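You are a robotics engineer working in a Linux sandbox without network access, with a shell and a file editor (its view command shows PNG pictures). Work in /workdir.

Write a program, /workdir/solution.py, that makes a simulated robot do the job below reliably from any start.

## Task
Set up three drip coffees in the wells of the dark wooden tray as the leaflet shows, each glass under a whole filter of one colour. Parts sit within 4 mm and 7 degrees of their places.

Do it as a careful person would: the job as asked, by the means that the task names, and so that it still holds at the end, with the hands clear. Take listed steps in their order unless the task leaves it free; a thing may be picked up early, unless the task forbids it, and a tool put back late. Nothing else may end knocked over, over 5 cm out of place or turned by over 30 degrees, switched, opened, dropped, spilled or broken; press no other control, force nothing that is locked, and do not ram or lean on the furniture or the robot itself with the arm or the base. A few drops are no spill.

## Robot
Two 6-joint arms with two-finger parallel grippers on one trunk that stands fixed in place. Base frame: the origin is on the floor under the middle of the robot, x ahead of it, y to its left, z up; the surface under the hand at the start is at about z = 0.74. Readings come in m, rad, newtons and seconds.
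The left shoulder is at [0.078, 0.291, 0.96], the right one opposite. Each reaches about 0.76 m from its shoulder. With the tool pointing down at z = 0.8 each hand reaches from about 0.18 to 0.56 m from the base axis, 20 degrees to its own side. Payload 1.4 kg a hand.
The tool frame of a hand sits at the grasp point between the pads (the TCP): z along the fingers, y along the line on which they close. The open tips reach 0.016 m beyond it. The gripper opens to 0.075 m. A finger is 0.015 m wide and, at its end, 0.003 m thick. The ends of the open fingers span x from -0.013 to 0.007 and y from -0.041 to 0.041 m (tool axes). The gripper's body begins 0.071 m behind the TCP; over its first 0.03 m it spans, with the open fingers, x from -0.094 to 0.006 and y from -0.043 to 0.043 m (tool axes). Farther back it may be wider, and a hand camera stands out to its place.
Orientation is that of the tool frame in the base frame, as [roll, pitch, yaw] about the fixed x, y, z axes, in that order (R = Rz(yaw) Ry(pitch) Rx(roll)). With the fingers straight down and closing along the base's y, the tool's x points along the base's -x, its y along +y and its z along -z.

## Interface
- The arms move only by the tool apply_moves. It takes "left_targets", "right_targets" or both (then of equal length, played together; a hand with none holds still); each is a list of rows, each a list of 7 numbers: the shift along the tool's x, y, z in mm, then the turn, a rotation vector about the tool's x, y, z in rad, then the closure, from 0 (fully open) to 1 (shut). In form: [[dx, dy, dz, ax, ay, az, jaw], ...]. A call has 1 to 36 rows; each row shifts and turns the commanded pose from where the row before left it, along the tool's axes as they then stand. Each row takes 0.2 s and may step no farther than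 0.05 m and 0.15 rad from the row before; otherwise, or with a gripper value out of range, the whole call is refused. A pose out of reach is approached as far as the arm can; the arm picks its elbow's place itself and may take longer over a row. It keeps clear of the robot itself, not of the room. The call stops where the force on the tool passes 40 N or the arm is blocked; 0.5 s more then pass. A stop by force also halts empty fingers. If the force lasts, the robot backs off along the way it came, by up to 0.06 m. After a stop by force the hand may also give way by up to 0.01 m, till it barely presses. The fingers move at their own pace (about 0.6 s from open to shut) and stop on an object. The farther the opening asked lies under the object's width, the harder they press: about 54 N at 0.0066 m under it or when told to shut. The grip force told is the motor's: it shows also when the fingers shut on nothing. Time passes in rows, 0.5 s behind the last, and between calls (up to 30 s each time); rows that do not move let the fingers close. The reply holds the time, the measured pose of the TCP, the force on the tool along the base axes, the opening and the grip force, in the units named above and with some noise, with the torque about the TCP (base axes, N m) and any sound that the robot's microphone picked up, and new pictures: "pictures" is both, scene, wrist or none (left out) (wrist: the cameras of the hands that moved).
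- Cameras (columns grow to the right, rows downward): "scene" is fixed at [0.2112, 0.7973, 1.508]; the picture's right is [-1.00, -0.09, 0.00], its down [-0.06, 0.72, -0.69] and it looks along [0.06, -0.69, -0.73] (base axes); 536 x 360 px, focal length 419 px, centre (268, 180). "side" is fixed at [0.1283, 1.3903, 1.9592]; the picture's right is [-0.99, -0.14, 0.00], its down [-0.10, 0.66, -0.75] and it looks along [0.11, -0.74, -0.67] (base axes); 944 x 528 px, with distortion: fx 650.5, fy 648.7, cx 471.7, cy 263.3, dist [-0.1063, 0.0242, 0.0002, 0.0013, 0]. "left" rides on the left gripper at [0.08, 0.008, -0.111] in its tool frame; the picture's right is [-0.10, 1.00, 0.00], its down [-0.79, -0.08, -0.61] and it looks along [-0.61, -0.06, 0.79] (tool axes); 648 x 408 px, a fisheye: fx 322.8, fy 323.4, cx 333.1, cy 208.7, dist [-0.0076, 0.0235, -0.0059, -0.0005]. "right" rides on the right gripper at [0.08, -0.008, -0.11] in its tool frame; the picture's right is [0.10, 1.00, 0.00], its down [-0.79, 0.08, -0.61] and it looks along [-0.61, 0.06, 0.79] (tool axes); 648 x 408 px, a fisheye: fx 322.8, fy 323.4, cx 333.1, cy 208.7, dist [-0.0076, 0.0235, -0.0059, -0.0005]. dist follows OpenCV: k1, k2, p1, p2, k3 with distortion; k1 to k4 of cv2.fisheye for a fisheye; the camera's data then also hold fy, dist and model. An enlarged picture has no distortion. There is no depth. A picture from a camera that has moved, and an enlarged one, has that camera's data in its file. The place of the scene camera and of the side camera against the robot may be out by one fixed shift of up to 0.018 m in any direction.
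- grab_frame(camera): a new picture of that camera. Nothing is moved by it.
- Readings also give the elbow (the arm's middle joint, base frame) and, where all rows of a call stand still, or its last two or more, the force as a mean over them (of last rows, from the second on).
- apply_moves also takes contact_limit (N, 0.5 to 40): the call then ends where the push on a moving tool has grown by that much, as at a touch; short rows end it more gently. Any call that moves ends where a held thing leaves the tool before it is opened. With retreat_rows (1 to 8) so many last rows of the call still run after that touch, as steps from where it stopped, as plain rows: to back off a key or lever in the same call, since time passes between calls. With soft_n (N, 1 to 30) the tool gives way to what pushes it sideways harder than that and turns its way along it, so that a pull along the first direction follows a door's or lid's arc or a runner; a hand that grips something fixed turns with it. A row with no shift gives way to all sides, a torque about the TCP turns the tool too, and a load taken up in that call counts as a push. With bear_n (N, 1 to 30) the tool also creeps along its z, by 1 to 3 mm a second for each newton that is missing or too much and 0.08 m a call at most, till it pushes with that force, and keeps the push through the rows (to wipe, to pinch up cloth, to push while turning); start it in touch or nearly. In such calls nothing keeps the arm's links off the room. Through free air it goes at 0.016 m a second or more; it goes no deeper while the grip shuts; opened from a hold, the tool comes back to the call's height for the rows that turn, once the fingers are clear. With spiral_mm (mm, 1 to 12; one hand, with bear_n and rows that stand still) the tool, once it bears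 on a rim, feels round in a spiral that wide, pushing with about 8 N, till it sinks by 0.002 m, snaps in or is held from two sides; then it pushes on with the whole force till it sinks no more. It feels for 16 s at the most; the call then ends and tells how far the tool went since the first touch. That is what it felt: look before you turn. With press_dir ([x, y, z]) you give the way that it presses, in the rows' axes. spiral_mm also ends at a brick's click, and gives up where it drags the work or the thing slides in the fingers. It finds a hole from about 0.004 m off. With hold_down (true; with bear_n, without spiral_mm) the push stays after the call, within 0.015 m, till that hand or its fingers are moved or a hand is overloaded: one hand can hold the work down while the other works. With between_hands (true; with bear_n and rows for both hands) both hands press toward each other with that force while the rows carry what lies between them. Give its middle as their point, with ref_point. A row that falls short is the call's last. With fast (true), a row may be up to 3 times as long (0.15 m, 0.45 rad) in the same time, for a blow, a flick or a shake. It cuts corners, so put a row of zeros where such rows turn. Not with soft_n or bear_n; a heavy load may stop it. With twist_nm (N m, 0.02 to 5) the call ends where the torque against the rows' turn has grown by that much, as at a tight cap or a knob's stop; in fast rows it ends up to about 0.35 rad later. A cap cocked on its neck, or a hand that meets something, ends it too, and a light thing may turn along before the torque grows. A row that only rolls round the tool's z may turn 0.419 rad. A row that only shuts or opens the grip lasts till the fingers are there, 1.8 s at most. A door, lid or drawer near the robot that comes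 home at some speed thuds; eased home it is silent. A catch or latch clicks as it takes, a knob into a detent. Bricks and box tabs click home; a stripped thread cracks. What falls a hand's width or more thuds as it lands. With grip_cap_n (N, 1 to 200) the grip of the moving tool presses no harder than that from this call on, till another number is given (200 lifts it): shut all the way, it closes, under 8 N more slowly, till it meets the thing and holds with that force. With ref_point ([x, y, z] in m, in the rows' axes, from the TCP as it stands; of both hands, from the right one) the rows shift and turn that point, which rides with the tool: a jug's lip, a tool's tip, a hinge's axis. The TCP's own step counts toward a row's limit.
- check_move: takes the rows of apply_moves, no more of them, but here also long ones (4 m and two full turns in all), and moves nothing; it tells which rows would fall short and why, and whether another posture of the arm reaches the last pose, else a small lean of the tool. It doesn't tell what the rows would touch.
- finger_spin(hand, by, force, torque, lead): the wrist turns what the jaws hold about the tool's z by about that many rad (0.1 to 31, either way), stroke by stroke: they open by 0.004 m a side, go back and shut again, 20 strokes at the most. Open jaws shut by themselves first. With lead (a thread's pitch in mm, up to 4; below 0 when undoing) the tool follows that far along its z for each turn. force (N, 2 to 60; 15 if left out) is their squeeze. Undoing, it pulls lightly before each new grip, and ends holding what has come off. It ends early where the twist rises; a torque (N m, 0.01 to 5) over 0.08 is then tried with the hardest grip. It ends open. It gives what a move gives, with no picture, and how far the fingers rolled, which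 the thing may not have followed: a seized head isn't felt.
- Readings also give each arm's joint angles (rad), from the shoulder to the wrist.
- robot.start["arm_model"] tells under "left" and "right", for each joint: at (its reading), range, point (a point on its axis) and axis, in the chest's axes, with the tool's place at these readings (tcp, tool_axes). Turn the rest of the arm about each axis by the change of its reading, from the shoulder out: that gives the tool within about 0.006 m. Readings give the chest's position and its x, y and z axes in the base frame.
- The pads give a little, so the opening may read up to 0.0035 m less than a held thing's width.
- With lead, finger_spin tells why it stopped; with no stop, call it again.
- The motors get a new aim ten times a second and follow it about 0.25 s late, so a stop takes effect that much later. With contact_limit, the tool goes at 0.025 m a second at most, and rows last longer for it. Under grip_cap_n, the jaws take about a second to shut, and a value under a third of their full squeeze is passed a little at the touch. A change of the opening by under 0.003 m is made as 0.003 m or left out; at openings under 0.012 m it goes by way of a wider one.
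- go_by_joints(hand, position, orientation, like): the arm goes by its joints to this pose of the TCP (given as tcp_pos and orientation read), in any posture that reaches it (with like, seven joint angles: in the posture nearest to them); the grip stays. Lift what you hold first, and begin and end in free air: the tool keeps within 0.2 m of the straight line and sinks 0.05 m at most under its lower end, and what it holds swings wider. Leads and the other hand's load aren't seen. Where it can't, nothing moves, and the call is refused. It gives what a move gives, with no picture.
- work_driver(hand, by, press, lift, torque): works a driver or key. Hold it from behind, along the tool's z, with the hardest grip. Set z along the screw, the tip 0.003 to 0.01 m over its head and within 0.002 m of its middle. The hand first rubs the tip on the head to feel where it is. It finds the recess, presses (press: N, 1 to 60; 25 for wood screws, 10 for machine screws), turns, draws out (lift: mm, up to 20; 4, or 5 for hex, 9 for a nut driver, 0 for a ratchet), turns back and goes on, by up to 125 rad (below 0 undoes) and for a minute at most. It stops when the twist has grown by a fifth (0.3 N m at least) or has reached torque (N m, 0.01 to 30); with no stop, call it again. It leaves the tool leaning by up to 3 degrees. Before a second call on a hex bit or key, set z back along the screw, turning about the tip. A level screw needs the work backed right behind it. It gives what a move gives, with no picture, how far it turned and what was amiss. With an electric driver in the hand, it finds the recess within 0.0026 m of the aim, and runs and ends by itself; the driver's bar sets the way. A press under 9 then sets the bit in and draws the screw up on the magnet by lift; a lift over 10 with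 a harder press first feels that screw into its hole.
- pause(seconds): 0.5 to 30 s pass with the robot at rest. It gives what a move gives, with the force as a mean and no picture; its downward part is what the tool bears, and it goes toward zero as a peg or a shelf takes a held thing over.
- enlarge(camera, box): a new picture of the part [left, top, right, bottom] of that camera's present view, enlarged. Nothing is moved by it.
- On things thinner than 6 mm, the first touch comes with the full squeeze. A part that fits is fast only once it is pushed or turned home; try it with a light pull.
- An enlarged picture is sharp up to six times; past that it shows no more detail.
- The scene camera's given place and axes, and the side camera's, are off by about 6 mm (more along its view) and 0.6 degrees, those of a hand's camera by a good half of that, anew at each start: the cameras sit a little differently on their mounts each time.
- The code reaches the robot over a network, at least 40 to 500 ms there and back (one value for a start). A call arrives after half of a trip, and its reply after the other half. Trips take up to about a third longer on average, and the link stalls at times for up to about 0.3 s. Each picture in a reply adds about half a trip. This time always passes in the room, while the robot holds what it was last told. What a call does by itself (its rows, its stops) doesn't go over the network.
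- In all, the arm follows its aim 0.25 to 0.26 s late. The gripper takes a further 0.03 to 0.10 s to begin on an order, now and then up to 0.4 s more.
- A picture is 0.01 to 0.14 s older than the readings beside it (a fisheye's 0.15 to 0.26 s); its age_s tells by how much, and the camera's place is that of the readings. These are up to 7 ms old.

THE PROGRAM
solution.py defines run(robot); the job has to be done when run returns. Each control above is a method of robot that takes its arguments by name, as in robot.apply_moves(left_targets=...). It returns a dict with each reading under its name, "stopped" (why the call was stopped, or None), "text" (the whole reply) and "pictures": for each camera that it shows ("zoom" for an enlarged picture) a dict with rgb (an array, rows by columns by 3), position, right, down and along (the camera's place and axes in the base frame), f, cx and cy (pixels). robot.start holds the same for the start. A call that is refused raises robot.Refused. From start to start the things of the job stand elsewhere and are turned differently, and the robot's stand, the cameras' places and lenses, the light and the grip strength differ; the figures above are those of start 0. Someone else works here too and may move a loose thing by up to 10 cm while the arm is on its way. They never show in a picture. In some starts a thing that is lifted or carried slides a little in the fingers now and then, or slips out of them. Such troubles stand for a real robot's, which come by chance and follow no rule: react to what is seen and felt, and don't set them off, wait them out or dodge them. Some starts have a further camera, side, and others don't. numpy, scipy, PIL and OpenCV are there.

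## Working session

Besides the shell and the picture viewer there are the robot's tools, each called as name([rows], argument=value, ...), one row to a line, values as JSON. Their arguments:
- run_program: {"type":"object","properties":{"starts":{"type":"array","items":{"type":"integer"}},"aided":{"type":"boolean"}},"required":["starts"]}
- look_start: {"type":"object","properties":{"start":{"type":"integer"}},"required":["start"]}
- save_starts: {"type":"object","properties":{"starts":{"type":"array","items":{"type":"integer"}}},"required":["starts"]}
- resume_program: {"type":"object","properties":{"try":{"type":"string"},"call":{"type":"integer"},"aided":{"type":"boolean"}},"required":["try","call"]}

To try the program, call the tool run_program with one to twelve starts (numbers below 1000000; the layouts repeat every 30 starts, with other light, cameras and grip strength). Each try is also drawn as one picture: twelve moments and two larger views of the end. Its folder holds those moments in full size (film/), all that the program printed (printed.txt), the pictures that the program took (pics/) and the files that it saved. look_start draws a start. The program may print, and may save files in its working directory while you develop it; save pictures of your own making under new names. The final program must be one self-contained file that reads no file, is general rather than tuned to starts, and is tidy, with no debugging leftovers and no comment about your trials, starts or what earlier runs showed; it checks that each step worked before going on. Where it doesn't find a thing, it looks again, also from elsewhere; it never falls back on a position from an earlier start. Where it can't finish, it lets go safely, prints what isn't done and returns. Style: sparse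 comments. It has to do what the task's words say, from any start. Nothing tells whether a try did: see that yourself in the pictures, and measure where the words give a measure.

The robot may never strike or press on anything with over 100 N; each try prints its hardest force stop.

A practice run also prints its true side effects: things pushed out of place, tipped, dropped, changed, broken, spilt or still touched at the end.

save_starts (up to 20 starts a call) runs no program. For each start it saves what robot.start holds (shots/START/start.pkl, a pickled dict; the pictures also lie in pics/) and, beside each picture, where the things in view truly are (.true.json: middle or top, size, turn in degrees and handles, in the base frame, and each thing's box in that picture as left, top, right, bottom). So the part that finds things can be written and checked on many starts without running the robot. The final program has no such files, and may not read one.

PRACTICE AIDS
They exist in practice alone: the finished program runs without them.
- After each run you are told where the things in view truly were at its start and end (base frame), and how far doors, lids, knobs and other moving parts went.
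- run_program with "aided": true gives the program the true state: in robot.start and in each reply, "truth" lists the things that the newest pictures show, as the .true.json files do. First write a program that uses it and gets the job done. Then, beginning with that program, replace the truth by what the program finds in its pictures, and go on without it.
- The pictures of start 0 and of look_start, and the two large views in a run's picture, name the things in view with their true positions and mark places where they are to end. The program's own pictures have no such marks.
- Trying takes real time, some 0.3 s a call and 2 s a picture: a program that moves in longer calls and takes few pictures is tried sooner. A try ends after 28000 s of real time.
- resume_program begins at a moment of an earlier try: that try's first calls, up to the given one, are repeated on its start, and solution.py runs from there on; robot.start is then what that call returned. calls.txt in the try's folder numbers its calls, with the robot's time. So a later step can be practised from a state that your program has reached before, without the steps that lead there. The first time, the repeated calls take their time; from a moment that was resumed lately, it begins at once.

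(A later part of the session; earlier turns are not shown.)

```bash
cd /workdir; ls; wc -l src/*.py dev/*.py; cat build.sh; cat src/a_head.py src/b_shapes.py
```

```text
build.sh
dev
pics
runs
shots
solution.py
src
start0
tools.py
v
    82 src/a_head.py
   136 src/b_shapes.py
   171 src/c_vision.py
   223 src/d_arm.py
   208 src/e_world.py
   200 src/f_plan.py
   286 src/g_job.py
    14 dev/ba0.py
    24 dev/ba1.py
    75 dev/ba2.py
    30 dev/ba3.py
    23 dev/bird.py
    53 dev/cal1.py
    16 dev/cal2.py
    34 dev/cal3.py
    18 dev/col.py
    27 dev/fin0.py
    26 dev/fin1.py
    67 dev/harness.py
    79 dev/kin0.py
    10 dev/lib.py
    19 dev/t_det.py
    28 dev/t_plan.py
    87 dev/vis0.py
  1936 total
#!/bin/sh
cd /workdir; cat src/*.py > solution.py
[ "$1" = dev ] && cat dev/harness.py >> solution.py
python3 -c "import ast;ast.parse(open('solution.py').read())" && wc -l solution.py
"""Sets up three drip coffees: glasses into the tray's wells, then plates, chambers, presses and lids."""
from dataclasses import dataclass

import cv2
import numpy as np
from scipy.linalg import block_diag
from scipy.ndimage import maximum_filter
from scipy.spatial import ConvexHull
from scipy.spatial.transform import Rotation

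MM = 0.001
UP = np.array([0.0, 0.0, 1.0])
TABLE = 0.74
KINDS = ("glass", "plate", "chamber", "press", "lid")
COLOURS = ("red", "gold", "blue")  # as in the leaflet, from the robot's left to its right


def unit(v):
    v = np.asarray(v, float)
    return v / np.maximum(np.linalg.norm(v, axis=-1, keepdims=True), 1e-12)


def rot(v):
    return Rotation.from_rotvec(v).as_matrix()


def rotvec(R):
    return Rotation.from_matrix(R).as_rotvec()


def skew(v):
    return np.cross(np.eye(3), v)


def spread(*sigmas):
    return np.diag(np.square(np.hstack(sigmas)))


def flat(v):
    return np.linalg.norm(np.asarray(v)[..., :2], axis=-1)


def lean(axis):
    return np.arctan2(flat(axis), axis[2])


def tool_rot(heading, tilt):
    """Fingers down and leaning toward the heading; they close along a level line."""
    c, s, ct, st = np.broadcast_arrays(np.cos(heading), np.sin(heading), np.cos(tilt), np.sin(tilt))
    rows = [[-ct * c, -s, st * c], [-ct * s, c, st * s], [-st, 0 * s, -ct]]
    return np.stack([np.stack(row, -1) for row in rows], -2)


@dataclass
class Pose:
    p: np.ndarray
    R: np.ndarray

    def __matmul__(self, other):
        return Pose(self.p + self.R @ other.p, self.R @ other.R)

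    def __sub__(self, other):
        return np.r_[self.p - other.p, rotvec(self.R @ other.R.T)]

    def inv(self):
        return Pose(-self.R.T @ self.p, self.R.T)

    def moved(self, step):
        return Pose(self.p + step[:3], rot(step[3:]) @ self.R)

    def raised(self, height):
        return Pose(self.p + UP * height, self.R)

    def out(self, points):
        return self.p + points @ self.R.T

    def into(self, points):
        return (points - self.p) @ self.R


def upright(p, yaw=0.0):
    return Pose(np.array(p, float), rot(UP * yaw))


# ---------------------------------------------------------------- shapes

def ring(radius, z, count):
    a = np.linspace(0, 2 * np.pi, count, endpoint=False)
    return np.c_[radius * np.cos(a), radius * np.sin(a), z + 0 * a], np.c_[-np.sin(a), np.cos(a), 0 * a]


def line(a, b, step=2.5 * MM):
    count = int(np.linalg.norm(b - a) / step) + 1
    return a + np.outer((np.arange(count) + 0.5) / count, b - a), np.tile(unit(b - a), (count, 1))


def join(pieces):
    return tuple(np.vstack(column) for column in zip(*pieces))


def behind_turned(profile, points, eye):
    """Which points a body of revolution hides from the eye."""
    length = np.linalg.norm(eye - points, axis=1, keepdims=True)
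    ray = (eye - points) / length
    r0, z0 = profile[:-1].T
    dr, dz = np.diff(profile, axis=0).T
    dz = np.where(np.abs(dz) < 1e-5, 1e-5, dz)
    at, rate = r0 + dr / dz * (points[:, 2:] - z0), dr / dz * ray[:, 2:]
    a = (ray[:, :2] ** 2).sum(1, keepdims=True) - rate ** 2
    b = (points[:, :2] * ray[:, :2]).sum(1, keepdims=True) - at * rate
    disc = b * b - a * ((points[:, :2] ** 2).sum(1, keepdims=True) - at ** 2)
    hit = False
    for sign in (1, -1):
        t = (sign * np.sqrt(np.maximum(disc, 0)) - b) / a
        u = (points[:, 2:] + t * ray[:, 2:] - z0) / dz
        hit = hit | ((disc > 0) & (t > 0.25 * MM) & (t < length) & (u >= 0) & (u <= 1)).any(1)
    return hit


class Round:
    """A turned part, in mm as (radius, height): its section, and the edges that show in a picture."""

    def __init__(self, body, rings, near=(), far=(), sides=(), hull=None):
        self.body, self.hull = np.array(body) * MM, np.array(hull or body) * MM
        self.rings, self.sides = np.array([*rings, *near, *far]) * MM, np.array(sides) * MM
        self.halves = [0] * len(rings) + [1] * len(near) + [-1] * len(far)
        self.radius, self.height = self.hull.max(0)

    def edges(self, eye):
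        pieces = []
        for (r, z), half in zip(self.rings, self.halves):
            points, along = ring(r, z, max(16, int(r * 2400)))
            kept = half * (points[:, :2] * unit(eye - points)[:, :2]).sum(1) >= abs(half) * 0.1 * r
            pieces.append((points[kept], along[kept]))
        for r0, z0, r1, z1 in self.sides:
            cosine = (r0 + (r1 - r0) / (z1 - z0) * (eye[2] - z0)) / max(flat(eye), 1e-6)
            for sign in (1, -1) if abs(cosine) < 0.95 else ():
                a = np.arctan2(eye[1], eye[0]) + sign * np.arccos(cosine)
                out = np.array([np.cos(a), np.sin(a), 0])
                pieces.append(line(out * r0 + UP * z0, out * r1 + UP * z1))
        points, along = join(pieces)
        shown = ~behind_turned(self.body, points, eye)
        return points[shown], along[shown]

    def hides(self, points, eye):
        return behind_turned(self.hull, points, eye)


class Tray:
    half = np.array([180, 55]) * MM
    height, floor, pitch, well, corner = np.array([18, 12, 115, 27.3, 12]) * MM
    radius = 0.19

    def edges(self, eye):
        circle, along = ring(1.0, 0.0, 64)
        top = UP * self.height
        pieces = [(circle * self.well + top + [k * self.pitch, 0, 0], along) for k in (-1, 0, 1)]
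        (a, b), c = self.half, self.corner
        for sign in (1, -1):
            pieces.append(line(top + [c - a, sign * b, 0], top + [a - c, sign * b, 0], 5 * MM))
            pieces.append(line(top + [sign * a, c - b, 0], top + [sign * a, b - c, 0]))
        return join(pieces)

    def hides(self, points, eye):
        at = points + (eye - points) * ((self.height - points[:, 2:]) / (eye[2] - points[:, 2:]))
        in_well = np.hypot((at[:, 0] + self.pitch / 2) % self.pitch - self.pitch / 2, at[:, 1]) < self.well
        return (points[:, 2] < self.height) & (np.abs(at[:, :2]) < self.half).all(1) & ~in_well


class Fingers:
    """Both fingers in the tool frame; y is counted outward from the pad."""
    outer = np.array([(6.5, 0.6, 16), (6.5, 2.0, 16), (6.65, 2.9, 15), (6.8, 7.6, -11.6), (7.0, 22.25, -47)]) * MM
    inner = np.array([(6.0, 0.15, 16), (-4.15, 0.05, 15.75), (-16.75, 0.05, 2), (-45.45, 1.95, -30)]) * MM

    def __init__(self, opening):
        self.gap = np.array([0, opening / 2, 0])

    def edges(self, eye):
        pieces = []
        for side in (1, -1):
            faces_eye = self.gap[1] - side * eye[1] > 8 * MM
            for path in (self.outer, self.inner) if faces_eye else (self.outer,):
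                path = (path + self.gap) * [1, side, 1]
                pieces += [line(a, b, 0.8 * MM) for a, b in zip(path, path[1:])]
        return join(pieces)

    def hides(self, points, eye):
        ray, margin = points - eye, 1.2 * MM
        t = (self.outer[0, 0] - eye[0]) / ray[:, 0]
        _, y, z = (eye + ray * t[:, None]).T
        out, crosses = np.abs(y) - self.gap[1], (t > 0) & (t < 1)
        thick = np.interp(z, np.array([-55, -11.6, 16]) * MM, np.array([26, 7.6, 2.9]) * MM)
        hit = crosses & ((z < -58 * MM) | (z < 16 * MM + margin) & (out > -margin) & (out < thick + margin))
        for side in (1, -1):
            t = (side * (self.gap[1] - margin) - eye[1]) / (ray[:, 1] + 1e-9)
            x, _, z = (eye + ray * t[:, None]).T
            hit |= (t > 0) & (t < 1) & (z < 16 * MM + margin) & (x < 7 * MM) & (x > 0.87 * z - 20 * MM)
        return hit


SHAPES = {
    "glass": Round(body=[(0, 9), (24, 9), (24.6, 20), (0, 20)], hull=[(0, 0), (26, 0), (30.8, 78), (0, 78)],
                   rings=[(30.3, 76.9), (28.35, 76.9)], near=[(24.6, 9.3), (26, 2.5)], far=[(24.3, 20.4)],
                   sides=[(26.3, 6, 30.1, 75)]),
    "plate": Round(body=[(0, 0), (25.5, 0), (25.5, 6), (40.7, 6), (41, 8.1), (39.5, 8.1), (39.5, 7.5), (31.8, 7.5),
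                         (31.8, 15.4), (30.2, 15.4), (29.8, 7.6), (24.9, 7.6), (24.5, 1.5), (0, 1.5)],
                   rings=[(41, 8.1)], near=[(31.85, 15.4)], far=[(30.2, 15.45), (24.9, 7.65)]),
    "chamber": Round(body=[(0, 0), (26, 0), (27.5, 2), (27.5, 53.5), (29.5, 53.5), (29.5, 56), (26.5, 56),
                           (26.5, 22), (0, 22)],
                     rings=[(26.5, 56), (29.5, 56), (27.5, 2)], sides=[(27.52, 5, 27.52, 52)]),
    "press": Round(body=[(0, 0), (24, 0.7), (24.55, 3.5), (23.3, 3.5), (23.3, 1.5), (2.8, 1.5), (2.8, 19), (5.7, 21),
                         (5.55, 32.5), (0, 32.5)],
                   rings=[(24.55, 3.5), (24, 0.7), (5.55, 32.5)], sides=[(5.75, 22, 5.75, 31), (2.85, 5, 2.85, 18)]),
    "lid": Round(body=[(0, 0), (25, 0), (25, 6.2), (30.85, 6.2), (31.1, 7.1), (5, 11.5), (5, 15), (7.2, 16.7),
                       (6.95, 27.4), (0, 27.4)],
                 rings=[(31.1, 7.1), (30.85, 6.2), (6.95, 27.4), (7.2, 16.7)], sides=[(7.25, 18, 7.25, 26)]),
    "tray": Tray(),
}
```

```bash
cd /workdir; cat src/c_vision.py src/d_arm.py
```

```text
# ---------------------------------------------------------------- pictures

TONES = np.array([[0.2, 0.2, 0.2], [1.2, -1.2, 0.0], [0.0, -1.0, 1.0]], np.float32)


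def sample(image, uv):
    uv = uv.astype(np.float32)
    return cv2.remap(image, uv[..., 0], uv[..., 1], cv2.INTER_LINEAR, borderMode=cv2.BORDER_REPLICATE)


def camera_of(picture):
    u, _, v = np.linalg.svd(np.array([picture["right"], picture["down"], picture["along"]]).T)
    return Pose(np.array(picture["position"], float), u @ v)


@dataclass
class Fit:
    """A pose that matches the picture; `grasp` @ (true - pose) is noise of unit size."""
    pose: Pose
    grasp: np.ndarray
    quality: float
    share: float


class View:
    """An undistorted picture, its camera, and what stands in the way as (shape, pose)."""

    def __init__(self, picture, camera, blockers=()):
        self.camera, self.blockers = camera, list(blockers)
        self.f, self.centre = picture["f"], np.array([picture["cx"], picture["cy"]]) - 0.5
        self.rgb = cv2.GaussianBlur(picture["rgb"].astype(np.float32), (0, 0), 0.8)
        self.size = np.array(self.rgb.shape[1::-1])
        self.tones = self.rgb @ TONES.T
        self.light = cv2.GaussianBlur(self.rgb.mean(2), (0, 0), 2) + 20

    def pixels(self, points):
        q = self.camera.into(points)
        return self.centre + self.f * q[..., :2] / np.maximum(q[..., 2:], 1e-3)

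    def framed(self, points, margin=5):
        uv = self.pixels(points)
        return (uv > margin).all(-1) & (uv < self.size - 1 - margin).all(-1)

    def shows(self, points):
        shown = self.framed(points)
        for shape, pose in self.blockers:
            if shown.any():
                shown[shown] = ~shape.hides(pose.into(points[shown]), pose.into(self.camera.p))
        return shown

    def outline(self, shape, pose):
        """The edge points in view, their normals, how they move with the pose, and their share of all."""
        local, along = shape.edges(pose.into(self.camera.p))
        points = pose.out(local)
        shown = self.shows(points)
        points, along = points[shown], along[shown] @ pose.R.T
        uv = self.pixels(points)
        normal = unit(self.pixels(points + along * 1e-4) - uv)[:, ::-1] * [1, -1]
        q = self.camera.into(points)
        shift = (np.c_[normal, -(normal * q[:, :2]).sum(1) / q[:, 2]] * self.f / q[:, 2:]) @ self.camera.R.T
        return uv, normal, np.c_[shift, np.cross(points - pose.p, shift)], shown.mean()

    def steps(self, uv, normal, reach):
        """Place and strength of the colour steps along each normal, on a half-pixel grid."""
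        s = np.arange(-reach - 1, reach + 1.25, 0.5)
        at = uv[:, None] + s[:, None] * normal[:, None]
        side = normal[:, None, ::-1] * [1.5, -1.5]
        tones = sum(sample(self.tones, at + k * side) for k in (-1, 0, 1)) / 3
        slope = np.linalg.norm(tones[:, 2:] - tones[:, :-2], axis=2)
        a, b, c = slope[:, :-2], slope[:, 1:-1], slope[:, 2:]
        peak = (b >= a) & (b > c)
        contrast = (b / sample(self.light, at[:, 2:-2])) ** 2
        place = s[2:-2] + peak * 0.25 * (a - c) / np.minimum(a - 2 * b + c, -1e-6)
        return place, peak * contrast / (contrast + 0.035 ** 2)

    def nearest_steps(self, uv, normal, sigma):
        place, strength = self.steps(uv, normal, np.ceil(2.5 * sigma))
        weight = strength * np.exp(-0.5 * (place / sigma) ** 2)
        best = np.arange(len(uv)), weight.argmax(1)
        return place[best], weight[best]

    def search(self, uv, normal, motion, prior, off):
        """The change of pose, within the prior, that lays most of the outline on colour steps."""
        rng = np.random.default_rng(len(uv))
        reach = int(np.clip(3 * np.sqrt(((motion @ prior) * motion).sum(1).max()), 6, 45))
        strength = self.steps(uv, normal, reach)[1].astype(np.float32)
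        stiff = np.linalg.inv(prior)
        tries = np.vstack([np.zeros(6), rng.normal(size=(2000, 6)) @ np.linalg.cholesky(prior).T * 1.3 - off])
        for sigma in np.geomspace(max(reach / 6, 1.5), 0.7, 6):
            near = np.minimum(cv2.GaussianBlur(strength, (0, 1), 2 * sigma) * 5 * sigma, 1.0)
            near = np.pad(near - 0.6 * cv2.blur(near, (int(16 * sigma) | 1, 1)), ((0, 0), (1, 1)))
            cell = np.clip(2 * (tries @ motion.T + reach) + 1.5, 0, near.shape[1] - 1).astype(int)
            strain = (((tries + off) @ stiff) * (tries + off)).sum(1)
            best = tries[np.argsort(0.004 * strain - near[np.arange(len(uv)), cell].mean(1))[:24]]
            scatter = np.linalg.cholesky(np.linalg.inv(motion.T @ motion * 4 / (len(uv) * sigma ** 2) + 4 * stiff))
            tries = np.vstack([best, np.repeat(best, 40, 0) + rng.normal(size=(960, 6)) @ scatter.T])
        return best[0]

    def fit(self, shape, guess, prior):
        pose = guess
        for sigma in (None, None, 1.2, 1.0, 1.0):
            uv, normal, motion, share = self.outline(shape, pose)
            if len(uv) < 20:
                return None
            if sigma is None:
                pose = pose.moved(self.search(uv, normal, motion, prior, pose - guess))
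                continue
            gap, weight = self.nearest_steps(uv, normal, sigma)
            info, stiff = motion.T @ (motion * weight[:, None]), np.linalg.inv(prior)
            loose = 0.05 * stiff
            pose = pose.moved(np.linalg.solve(info + loose, motion.T @ (weight * gap) - loose @ (pose - guess)))
        values, vectors = np.linalg.eigh(info)
        return Fit(pose, (vectors * np.sqrt(np.maximum(values, 0))).T, weight.mean(), share)

    def colour(self, pose, radius, z):
        points = pose.out(ring(radius, z, 32)[0])
        points = points[self.shows(points)]
        return np.median(sample(self.rgb, self.pixels(points)[None])[0], 0) if len(points) > 7 else None

    def circles(self, level, cell=2 * MM):
        """Level circles as (centre, radius), as they would lie at this height; the clearest first."""
        x, y = np.meshgrid(np.arange(0.08, 0.92, cell), np.arange(-0.72, 0.72, cell), indexing="ij")
        ground = np.dstack([x, y, level + 0 * x])
        seen = self.framed(ground) & (np.linalg.norm(ground - self.camera.p, axis=2) < self.f / 500)
        if seen.sum() < 1000:
            return []
        left, top, width, height = cv2.boundingRect(seen.astype(np.uint8))
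        ground, seen = ground[top:top + height, left:left + width], seen[top:top + height, left:left + width]
        uv = self.pixels(ground)
        tones, light = sample(self.tones, uv), sample(self.light, uv)
        gx, gy = (cv2.Scharr(tones, -1, *d) / (32 * light[..., None]) for d in ((1, 0), (0, 1)))
        scale = seen / ((gx * gx + gy * gy).sum(2) + 0.025 ** 2)
        fields = [(f.sum(2) * scale).astype(np.float32) for f in (gx * gx - gy * gy, 2 * gx * gy)]
        radii, scores = np.geomspace(0.021, 0.05, 22), []
        for radius in radii / cell:
            v, u = np.mgrid[-27:28, -27:28]
            band = np.exp(-0.5 * ((np.hypot(u, v) - radius) / 0.6) ** 2)
            turn = band / band.sum() * np.exp(2j * np.arctan2(v, u))
            scores.append(sum(cv2.filter2D(f, -1, k, borderType=cv2.BORDER_CONSTANT)
                              for f, k in zip(fields, (turn.real, turn.imag))))
        scores = np.array(scores)
        peaks = np.argwhere((scores > 0.2) & (scores == maximum_filter(scores, (5, 7, 7))))
        peaks = sorted(map(tuple, peaks), key=lambda peak: -scores[peak])[:24]
        return [(ground[i, j], radii[k]) for k, i, j in peaks]


def tint(rgb):
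    red, green, blue = rgb / max(rgb.max(), 1)
    if blue - red > 0.2:
        return "blue"
    if red - blue < 0.22:
        return "pale"
    return "gold" if green - blue > 0.4 * (red - blue) else "red"


def colour_of(view, kind, pose):
    """The colour of a part of this kind at this pose, or None if the picture there is unlike it."""
    radius, z = np.array({"glass": (14, 20.5), "plate": (36, 8), "chamber": (28, 56), "press": (17, 2),
                          "lid": (21, 9)}[kind]) * MM
    rgb = view.colour(pose, radius, z)
    if rgb is None:
        return None
    if kind == "glass":
        return "clear" if rgb.min() > max(110, 0.68 * rgb.max()) and rgb[0] >= rgb[2] else None
    if kind == "chamber":
        inside = view.colour(pose, 0.6 * radius, z)
        if inside is None or inside.sum() > 0.6 * rgb.sum():
            return None
    return tint(rgb) if tint(rgb) in COLOURS else None


# ---------------------------------------------------------------- arms

class Belief:
    """One Kalman state for the errors of both arms and the places of all things."""

    def __init__(self):
        self.x, self.P = np.zeros(0), np.zeros((0, 0))

    def add(self, sigmas):
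        index = len(self.x) + np.arange(len(sigmas))
        self.x, self.P = np.r_[self.x, np.zeros(len(sigmas))], block_diag(self.P, spread(sigmas))
        return index

    def forget(self, index, mean, sigmas, keep=0.0):
        self.x[index] = keep * self.x[index] + (1 - keep) * np.asarray(mean)
        self.P[index] *= keep
        self.P[:, index] *= keep
        self.P[index, index] += (1 - keep ** 2) * np.square(sigmas)

    def slope(self, function, index, x):
        value, H = function(x), np.zeros((6, len(x)))
        for i in index:
            H[:, i] = (function(x + 1e-6 * (np.arange(len(x)) == i)) - value) / 1e-6
        return value, H

    def update(self, misfit, index, weights, noise, limit):
        """Drives weights @ misfit(x) toward zero, unless that is too unlikely."""
        x = self.x
        for _ in range(2):
            value, H = self.slope(misfit, index, x)
            value, H = weights @ (value + H @ (self.x - x)), weights @ H
            S = H @ self.P @ H.T + noise
            gain = np.linalg.solve(S, H @ self.P).T
            x = self.x - gain @ value
        if value @ np.linalg.solve(S, value) > limit:
            return False
        P = self.P - gain @ S @ gain.T
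        self.x, self.P = x, (P + P.T) / 2
        return True


class Chain:
    """An arm as six angles: swing, shoulder, elbow, wrist pitch, wrist yaw and roll."""

    def __init__(self, model, chest):
        points, axes = np.array(model["point"]) + chest, unit(model["axis"])
        tool = Pose(np.array(model["tcp"]) + chest, np.array(model["tool_axes"]).T)
        self.base = np.r_[points[0, :2], points[1, 2]]
        plane = np.array([np.cross(axes[1], UP), UP])
        wrist = points[6] + axes[6] * ((points[5] - points[6]) @ axes[6])
        self.offset = plane[0] @ (points[1] - self.base)
        self.links = np.linalg.norm(np.diff([points[1], points[3], points[4], wrist], axis=0) @ plane.T, axis=1)
        self.wrist = tool.into(wrist)
        sign = np.sign([axes[0, 2], 1, 1, 1, axes[5] @ np.cross(tool.R[:, 2], axes[1]), axes[6] @ tool.R[:, 2]])
        room = (np.array(model["range"]) - np.array(model["at"])[:, None])[[0, 1, 3, 4, 5, 6]]
        self.low, self.high = np.sort(self.angles(tool)[:, None] + room * sign[:, None]).T

    def solve(self, p, R):
        """The angles for many poses at once, and the reach left over."""
        w = p + R @ self.wrist - self.base
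        swing = np.arctan2(w[..., 1], w[..., 0])
        out = np.stack([np.cos(swing), np.sin(swing), 0 * swing], -1)
        across, y, z = np.cross(UP, out), R[..., 1], R[..., 2]
        pitch = np.arctan2((z * out).sum(-1), z[..., 2]) % (2 * np.pi)
        yaw = np.arcsin(np.clip((z * across).sum(-1), -1, 1))
        side = unit(np.cross(across, z))
        roll = np.arctan2(-(y * side).sum(-1), (y * np.cross(z, side)).sum(-1))
        a, b, c = self.links
        r, h = (w * out).sum(-1) - self.offset - c * np.sin(pitch), w[..., 2] - c * np.cos(pitch)
        elbow = np.arccos(np.clip((r * r + h * h - a * a - b * b) / (2 * a * b), -1, 1))
        shoulder = np.arctan2(r, h) - np.arctan2(b * np.sin(elbow), a + b * np.cos(elbow))
        return np.stack([swing, shoulder, elbow, pitch - shoulder - elbow, yaw, roll], -1), a + b - np.hypot(r, h)

    def angles(self, pose):
        return self.solve(pose.p, pose.R)[0]

    def pose(self, angles):
        pitch = np.cumsum(angles[1:4])
        out = np.array([np.cos(angles[0]), np.sin(angles[0]), 0])
        wrist = self.base + out * (self.offset + np.sin(pitch) @ self.links) + UP * (np.cos(pitch) @ self.links)
        R = Rotation.from_euler("ZYX", [angles[0], pitch[2], -angles[4]]).as_matrix() @ rot(angles[5] * UP)
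        return Pose(wrist - R @ self.wrist, R)

    def swing(self, p):
        return np.arctan2(p[1] - self.base[1], p[0] - self.base[0])


class Trouble(Exception):
    pass


@dataclass
class Shot:
    arm: object
    picture: dict
    angles: np.ndarray
    opening: float


class Arm:
    """Moves in true poses: the belief holds how far the joints, the tool and the base are from their readings."""
    STEADY = np.repeat([0.04, 0.003, 0.02, 0.004], [6, 3, 3, 3])
    PASSING = np.repeat([0.0012, 0.005], 3)
    FRICTION = np.radians([0.3, 0.8, 0.5, 0.55, 0.55, 0.45])
    WIDEST = 0.075

    def __init__(self, robot, name, belief):
        self.robot, self.name, self.belief = robot, name, belief
        self.side = 1 if name == "left" else -1
        self.chain = Chain(robot.start["arm_model"][name], np.array(robot.start["chest position"]))
        self.index = belief.add(np.r_[self.STEADY, self.PASSING])
        self.take(robot.start)
        self.aim, self.seen_at = self.chain.pose(self.angles), self.angles
        self.jaw, self.load, self.grip = 0.0, None, None
        self.adrift, self.parked = True, False
        self.lens = robot.start["pictures"][name]
        self.mount = self.aim.inv() @ camera_of(self.lens)

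    def take(self, reply):
        R = Rotation.from_euler("xyz", reply[self.name + "_orientation"]).as_matrix()
        self.angles = self.chain.angles(Pose(np.array(reply[self.name + "_tcp_pos"]), R))
        self.opening, self.joints = reply[self.name + "_opening"], list(reply[self.name + "_joint angles"])

    def tool_at(self, angles, x):
        e = x[self.index]
        tool = self.chain.pose(angles + e[:6]) @ Pose(e[6:9], rot(e[9:12]))
        return tool.moved(e[15:] + np.r_[e[12:15], 0, 0, 0])

    def solve(self, p, R):
        e = self.belief.x[self.index]
        R = rot(-e[18:]) @ R @ rot(-e[9:12])
        angles, spare = self.chain.solve(p - e[12:15] - e[15:18] - R @ e[6:9], R)
        return angles - e[:6], spare

    def angles_for(self, tool):
        return self.solve(tool.p, tool.R)[0]

    @property
    def tool(self):
        return self.tool_at(self.angles, self.belief.x)

    def arrive(self, angles):
        keep = np.exp(-0.01 - np.linalg.norm(angles - self.seen_at))
        self.belief.forget(self.index[15:], 0, self.PASSING, keep)
        self.seen_at = angles

    def send(self, aims, step=0.03, **options):
        """Runs through these commanded angles; tells why the arm stopped early, if it did."""
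        rows, aim = [], self.aim
        low, high = self.chain.low + 0.01, self.chain.high - 0.01
        for goal in (self.chain.pose(np.clip(angles, low, high)) for angles in aims):
            change = goal - aim
            count = int(max(np.linalg.norm(change[:3]) / step, np.linalg.norm(change[3:]) / 0.13)) + 1
            for _ in range(count):
                row = np.r_[change[:3] @ aim.R / MM, change[3:] @ aim.R] / count
                aim = aim.moved(change / count)
                rows.append(([*map(float, row), self.jaw], aim))
        for first in range(0, len(rows), 36):
            targets, reached = zip(*rows[first:first + 36])
            reply = self.robot.apply_moves(**{self.name + "_targets": list(targets)}, **options)
            self.take(reply)
            self.aim, self.parked = reached[-1], False
            if reply["stopped"]:
                self.aim, self.adrift = self.chain.pose(self.angles), True
                raise Trouble(f"the {self.name} arm stopped: {reply['stopped']}")

    def follow(self, tools, step=0.03):
        """Passes through these poses, each joint led by its friction."""
        path = np.array([self.angles] + [self.angles_for(tool) for tool in tools])
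        self.send(path[1:] + 0.6 * self.FRICTION * np.clip(np.diff(path, axis=0) / 0.004, -1, 1), step)

    def straight(self, tool, step=0.015):
        start = self.tool
        change = tool - start
        count = int(max(np.linalg.norm(change[:3]) / (0.8 * step), np.linalg.norm(change[3:]) / 0.1)) + 1
        self.follow([start.moved(change * (k + 1) / count) for k in range(count)], step)

    def nudge(self, tool):
        """One step of feedback toward a pose close by."""
        error, lag = self.angles_for(tool) - self.angles, self.chain.angles(self.aim) - self.angles
        turning = (np.abs(error) > 0.003) & (lag * np.sign(error) < 0.2 * self.FRICTION)
        lag = np.where(turning, 0.2 * self.FRICTION * np.sign(error), lag)
        self.send([self.angles + np.clip(lag, -2 * self.FRICTION, 2 * self.FRICTION) + 0.85 * error], 0.005)

    def anchor(self):
        """Makes the commanded pose known again, in free air."""
        aim = self.chain.pose(self.angles)
        try:
            self.take(self.robot.go_by_joints(hand=self.name, position=aim.p.tolist(), like=self.joints,
                                              orientation=Rotation.from_matrix(aim.R).as_euler("xyz").tolist()))
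            self.aim, self.adrift = aim, False
        except self.robot.Refused:
            pass

    def open_to(self, width, **options):
        self.jaw = float(np.clip(1 - width / self.WIDEST, 0, 1))
        self.take(self.robot.apply_moves(**{self.name + "_targets": [[0] * 6 + [self.jaw]] * 3}, **options))

    def shoot(self, around=None):
        """An undistorted picture of these points of the tool frame, or a wide one."""
        box = np.array([-210, -200, 210, 40])
        if around is not None:
            q = self.mount.into(around)
            uv = self.lens["f"] * unit(q[:, :2]) * np.arctan2(flat(q), q[:, 2])[:, None]
            box = np.clip(np.r_[uv.min(0), uv.max(0)], [-220, -200, -160, -160], [160, 60, 220, 110])
        box = np.maximum(box + [self.lens["cx"], self.lens["cy"]] * 2, 0)
        reply = self.robot.enlarge(camera=self.name, box=[int(edge) for edge in box])
        self.take(reply)
        return Shot(self, reply["pictures"]["zoom"], self.angles, self.opening)

    def calibrate(self):
        """Finds where the camera truly sits from the outline of the fingers."""
        shot = self.shoot(np.array([[7, -55, -10], [7, 55, -10], [7, 0, -50], [20, 0, 30]]) * MM)
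        lever = np.eye(6)
        lever[:3, 3:] = skew(self.mount.p)
        prior = lever @ spread([0.004] * 3, [0.005] * 3) @ lever.T
        fit = View(shot.picture, self.mount).fit(Fingers(shot.opening), upright([0, 0, 0]), prior)
        if fit is None or fit.quality < 0.7:
            return False
        self.mount = fit.pose.inv() @ self.mount
        return True
```

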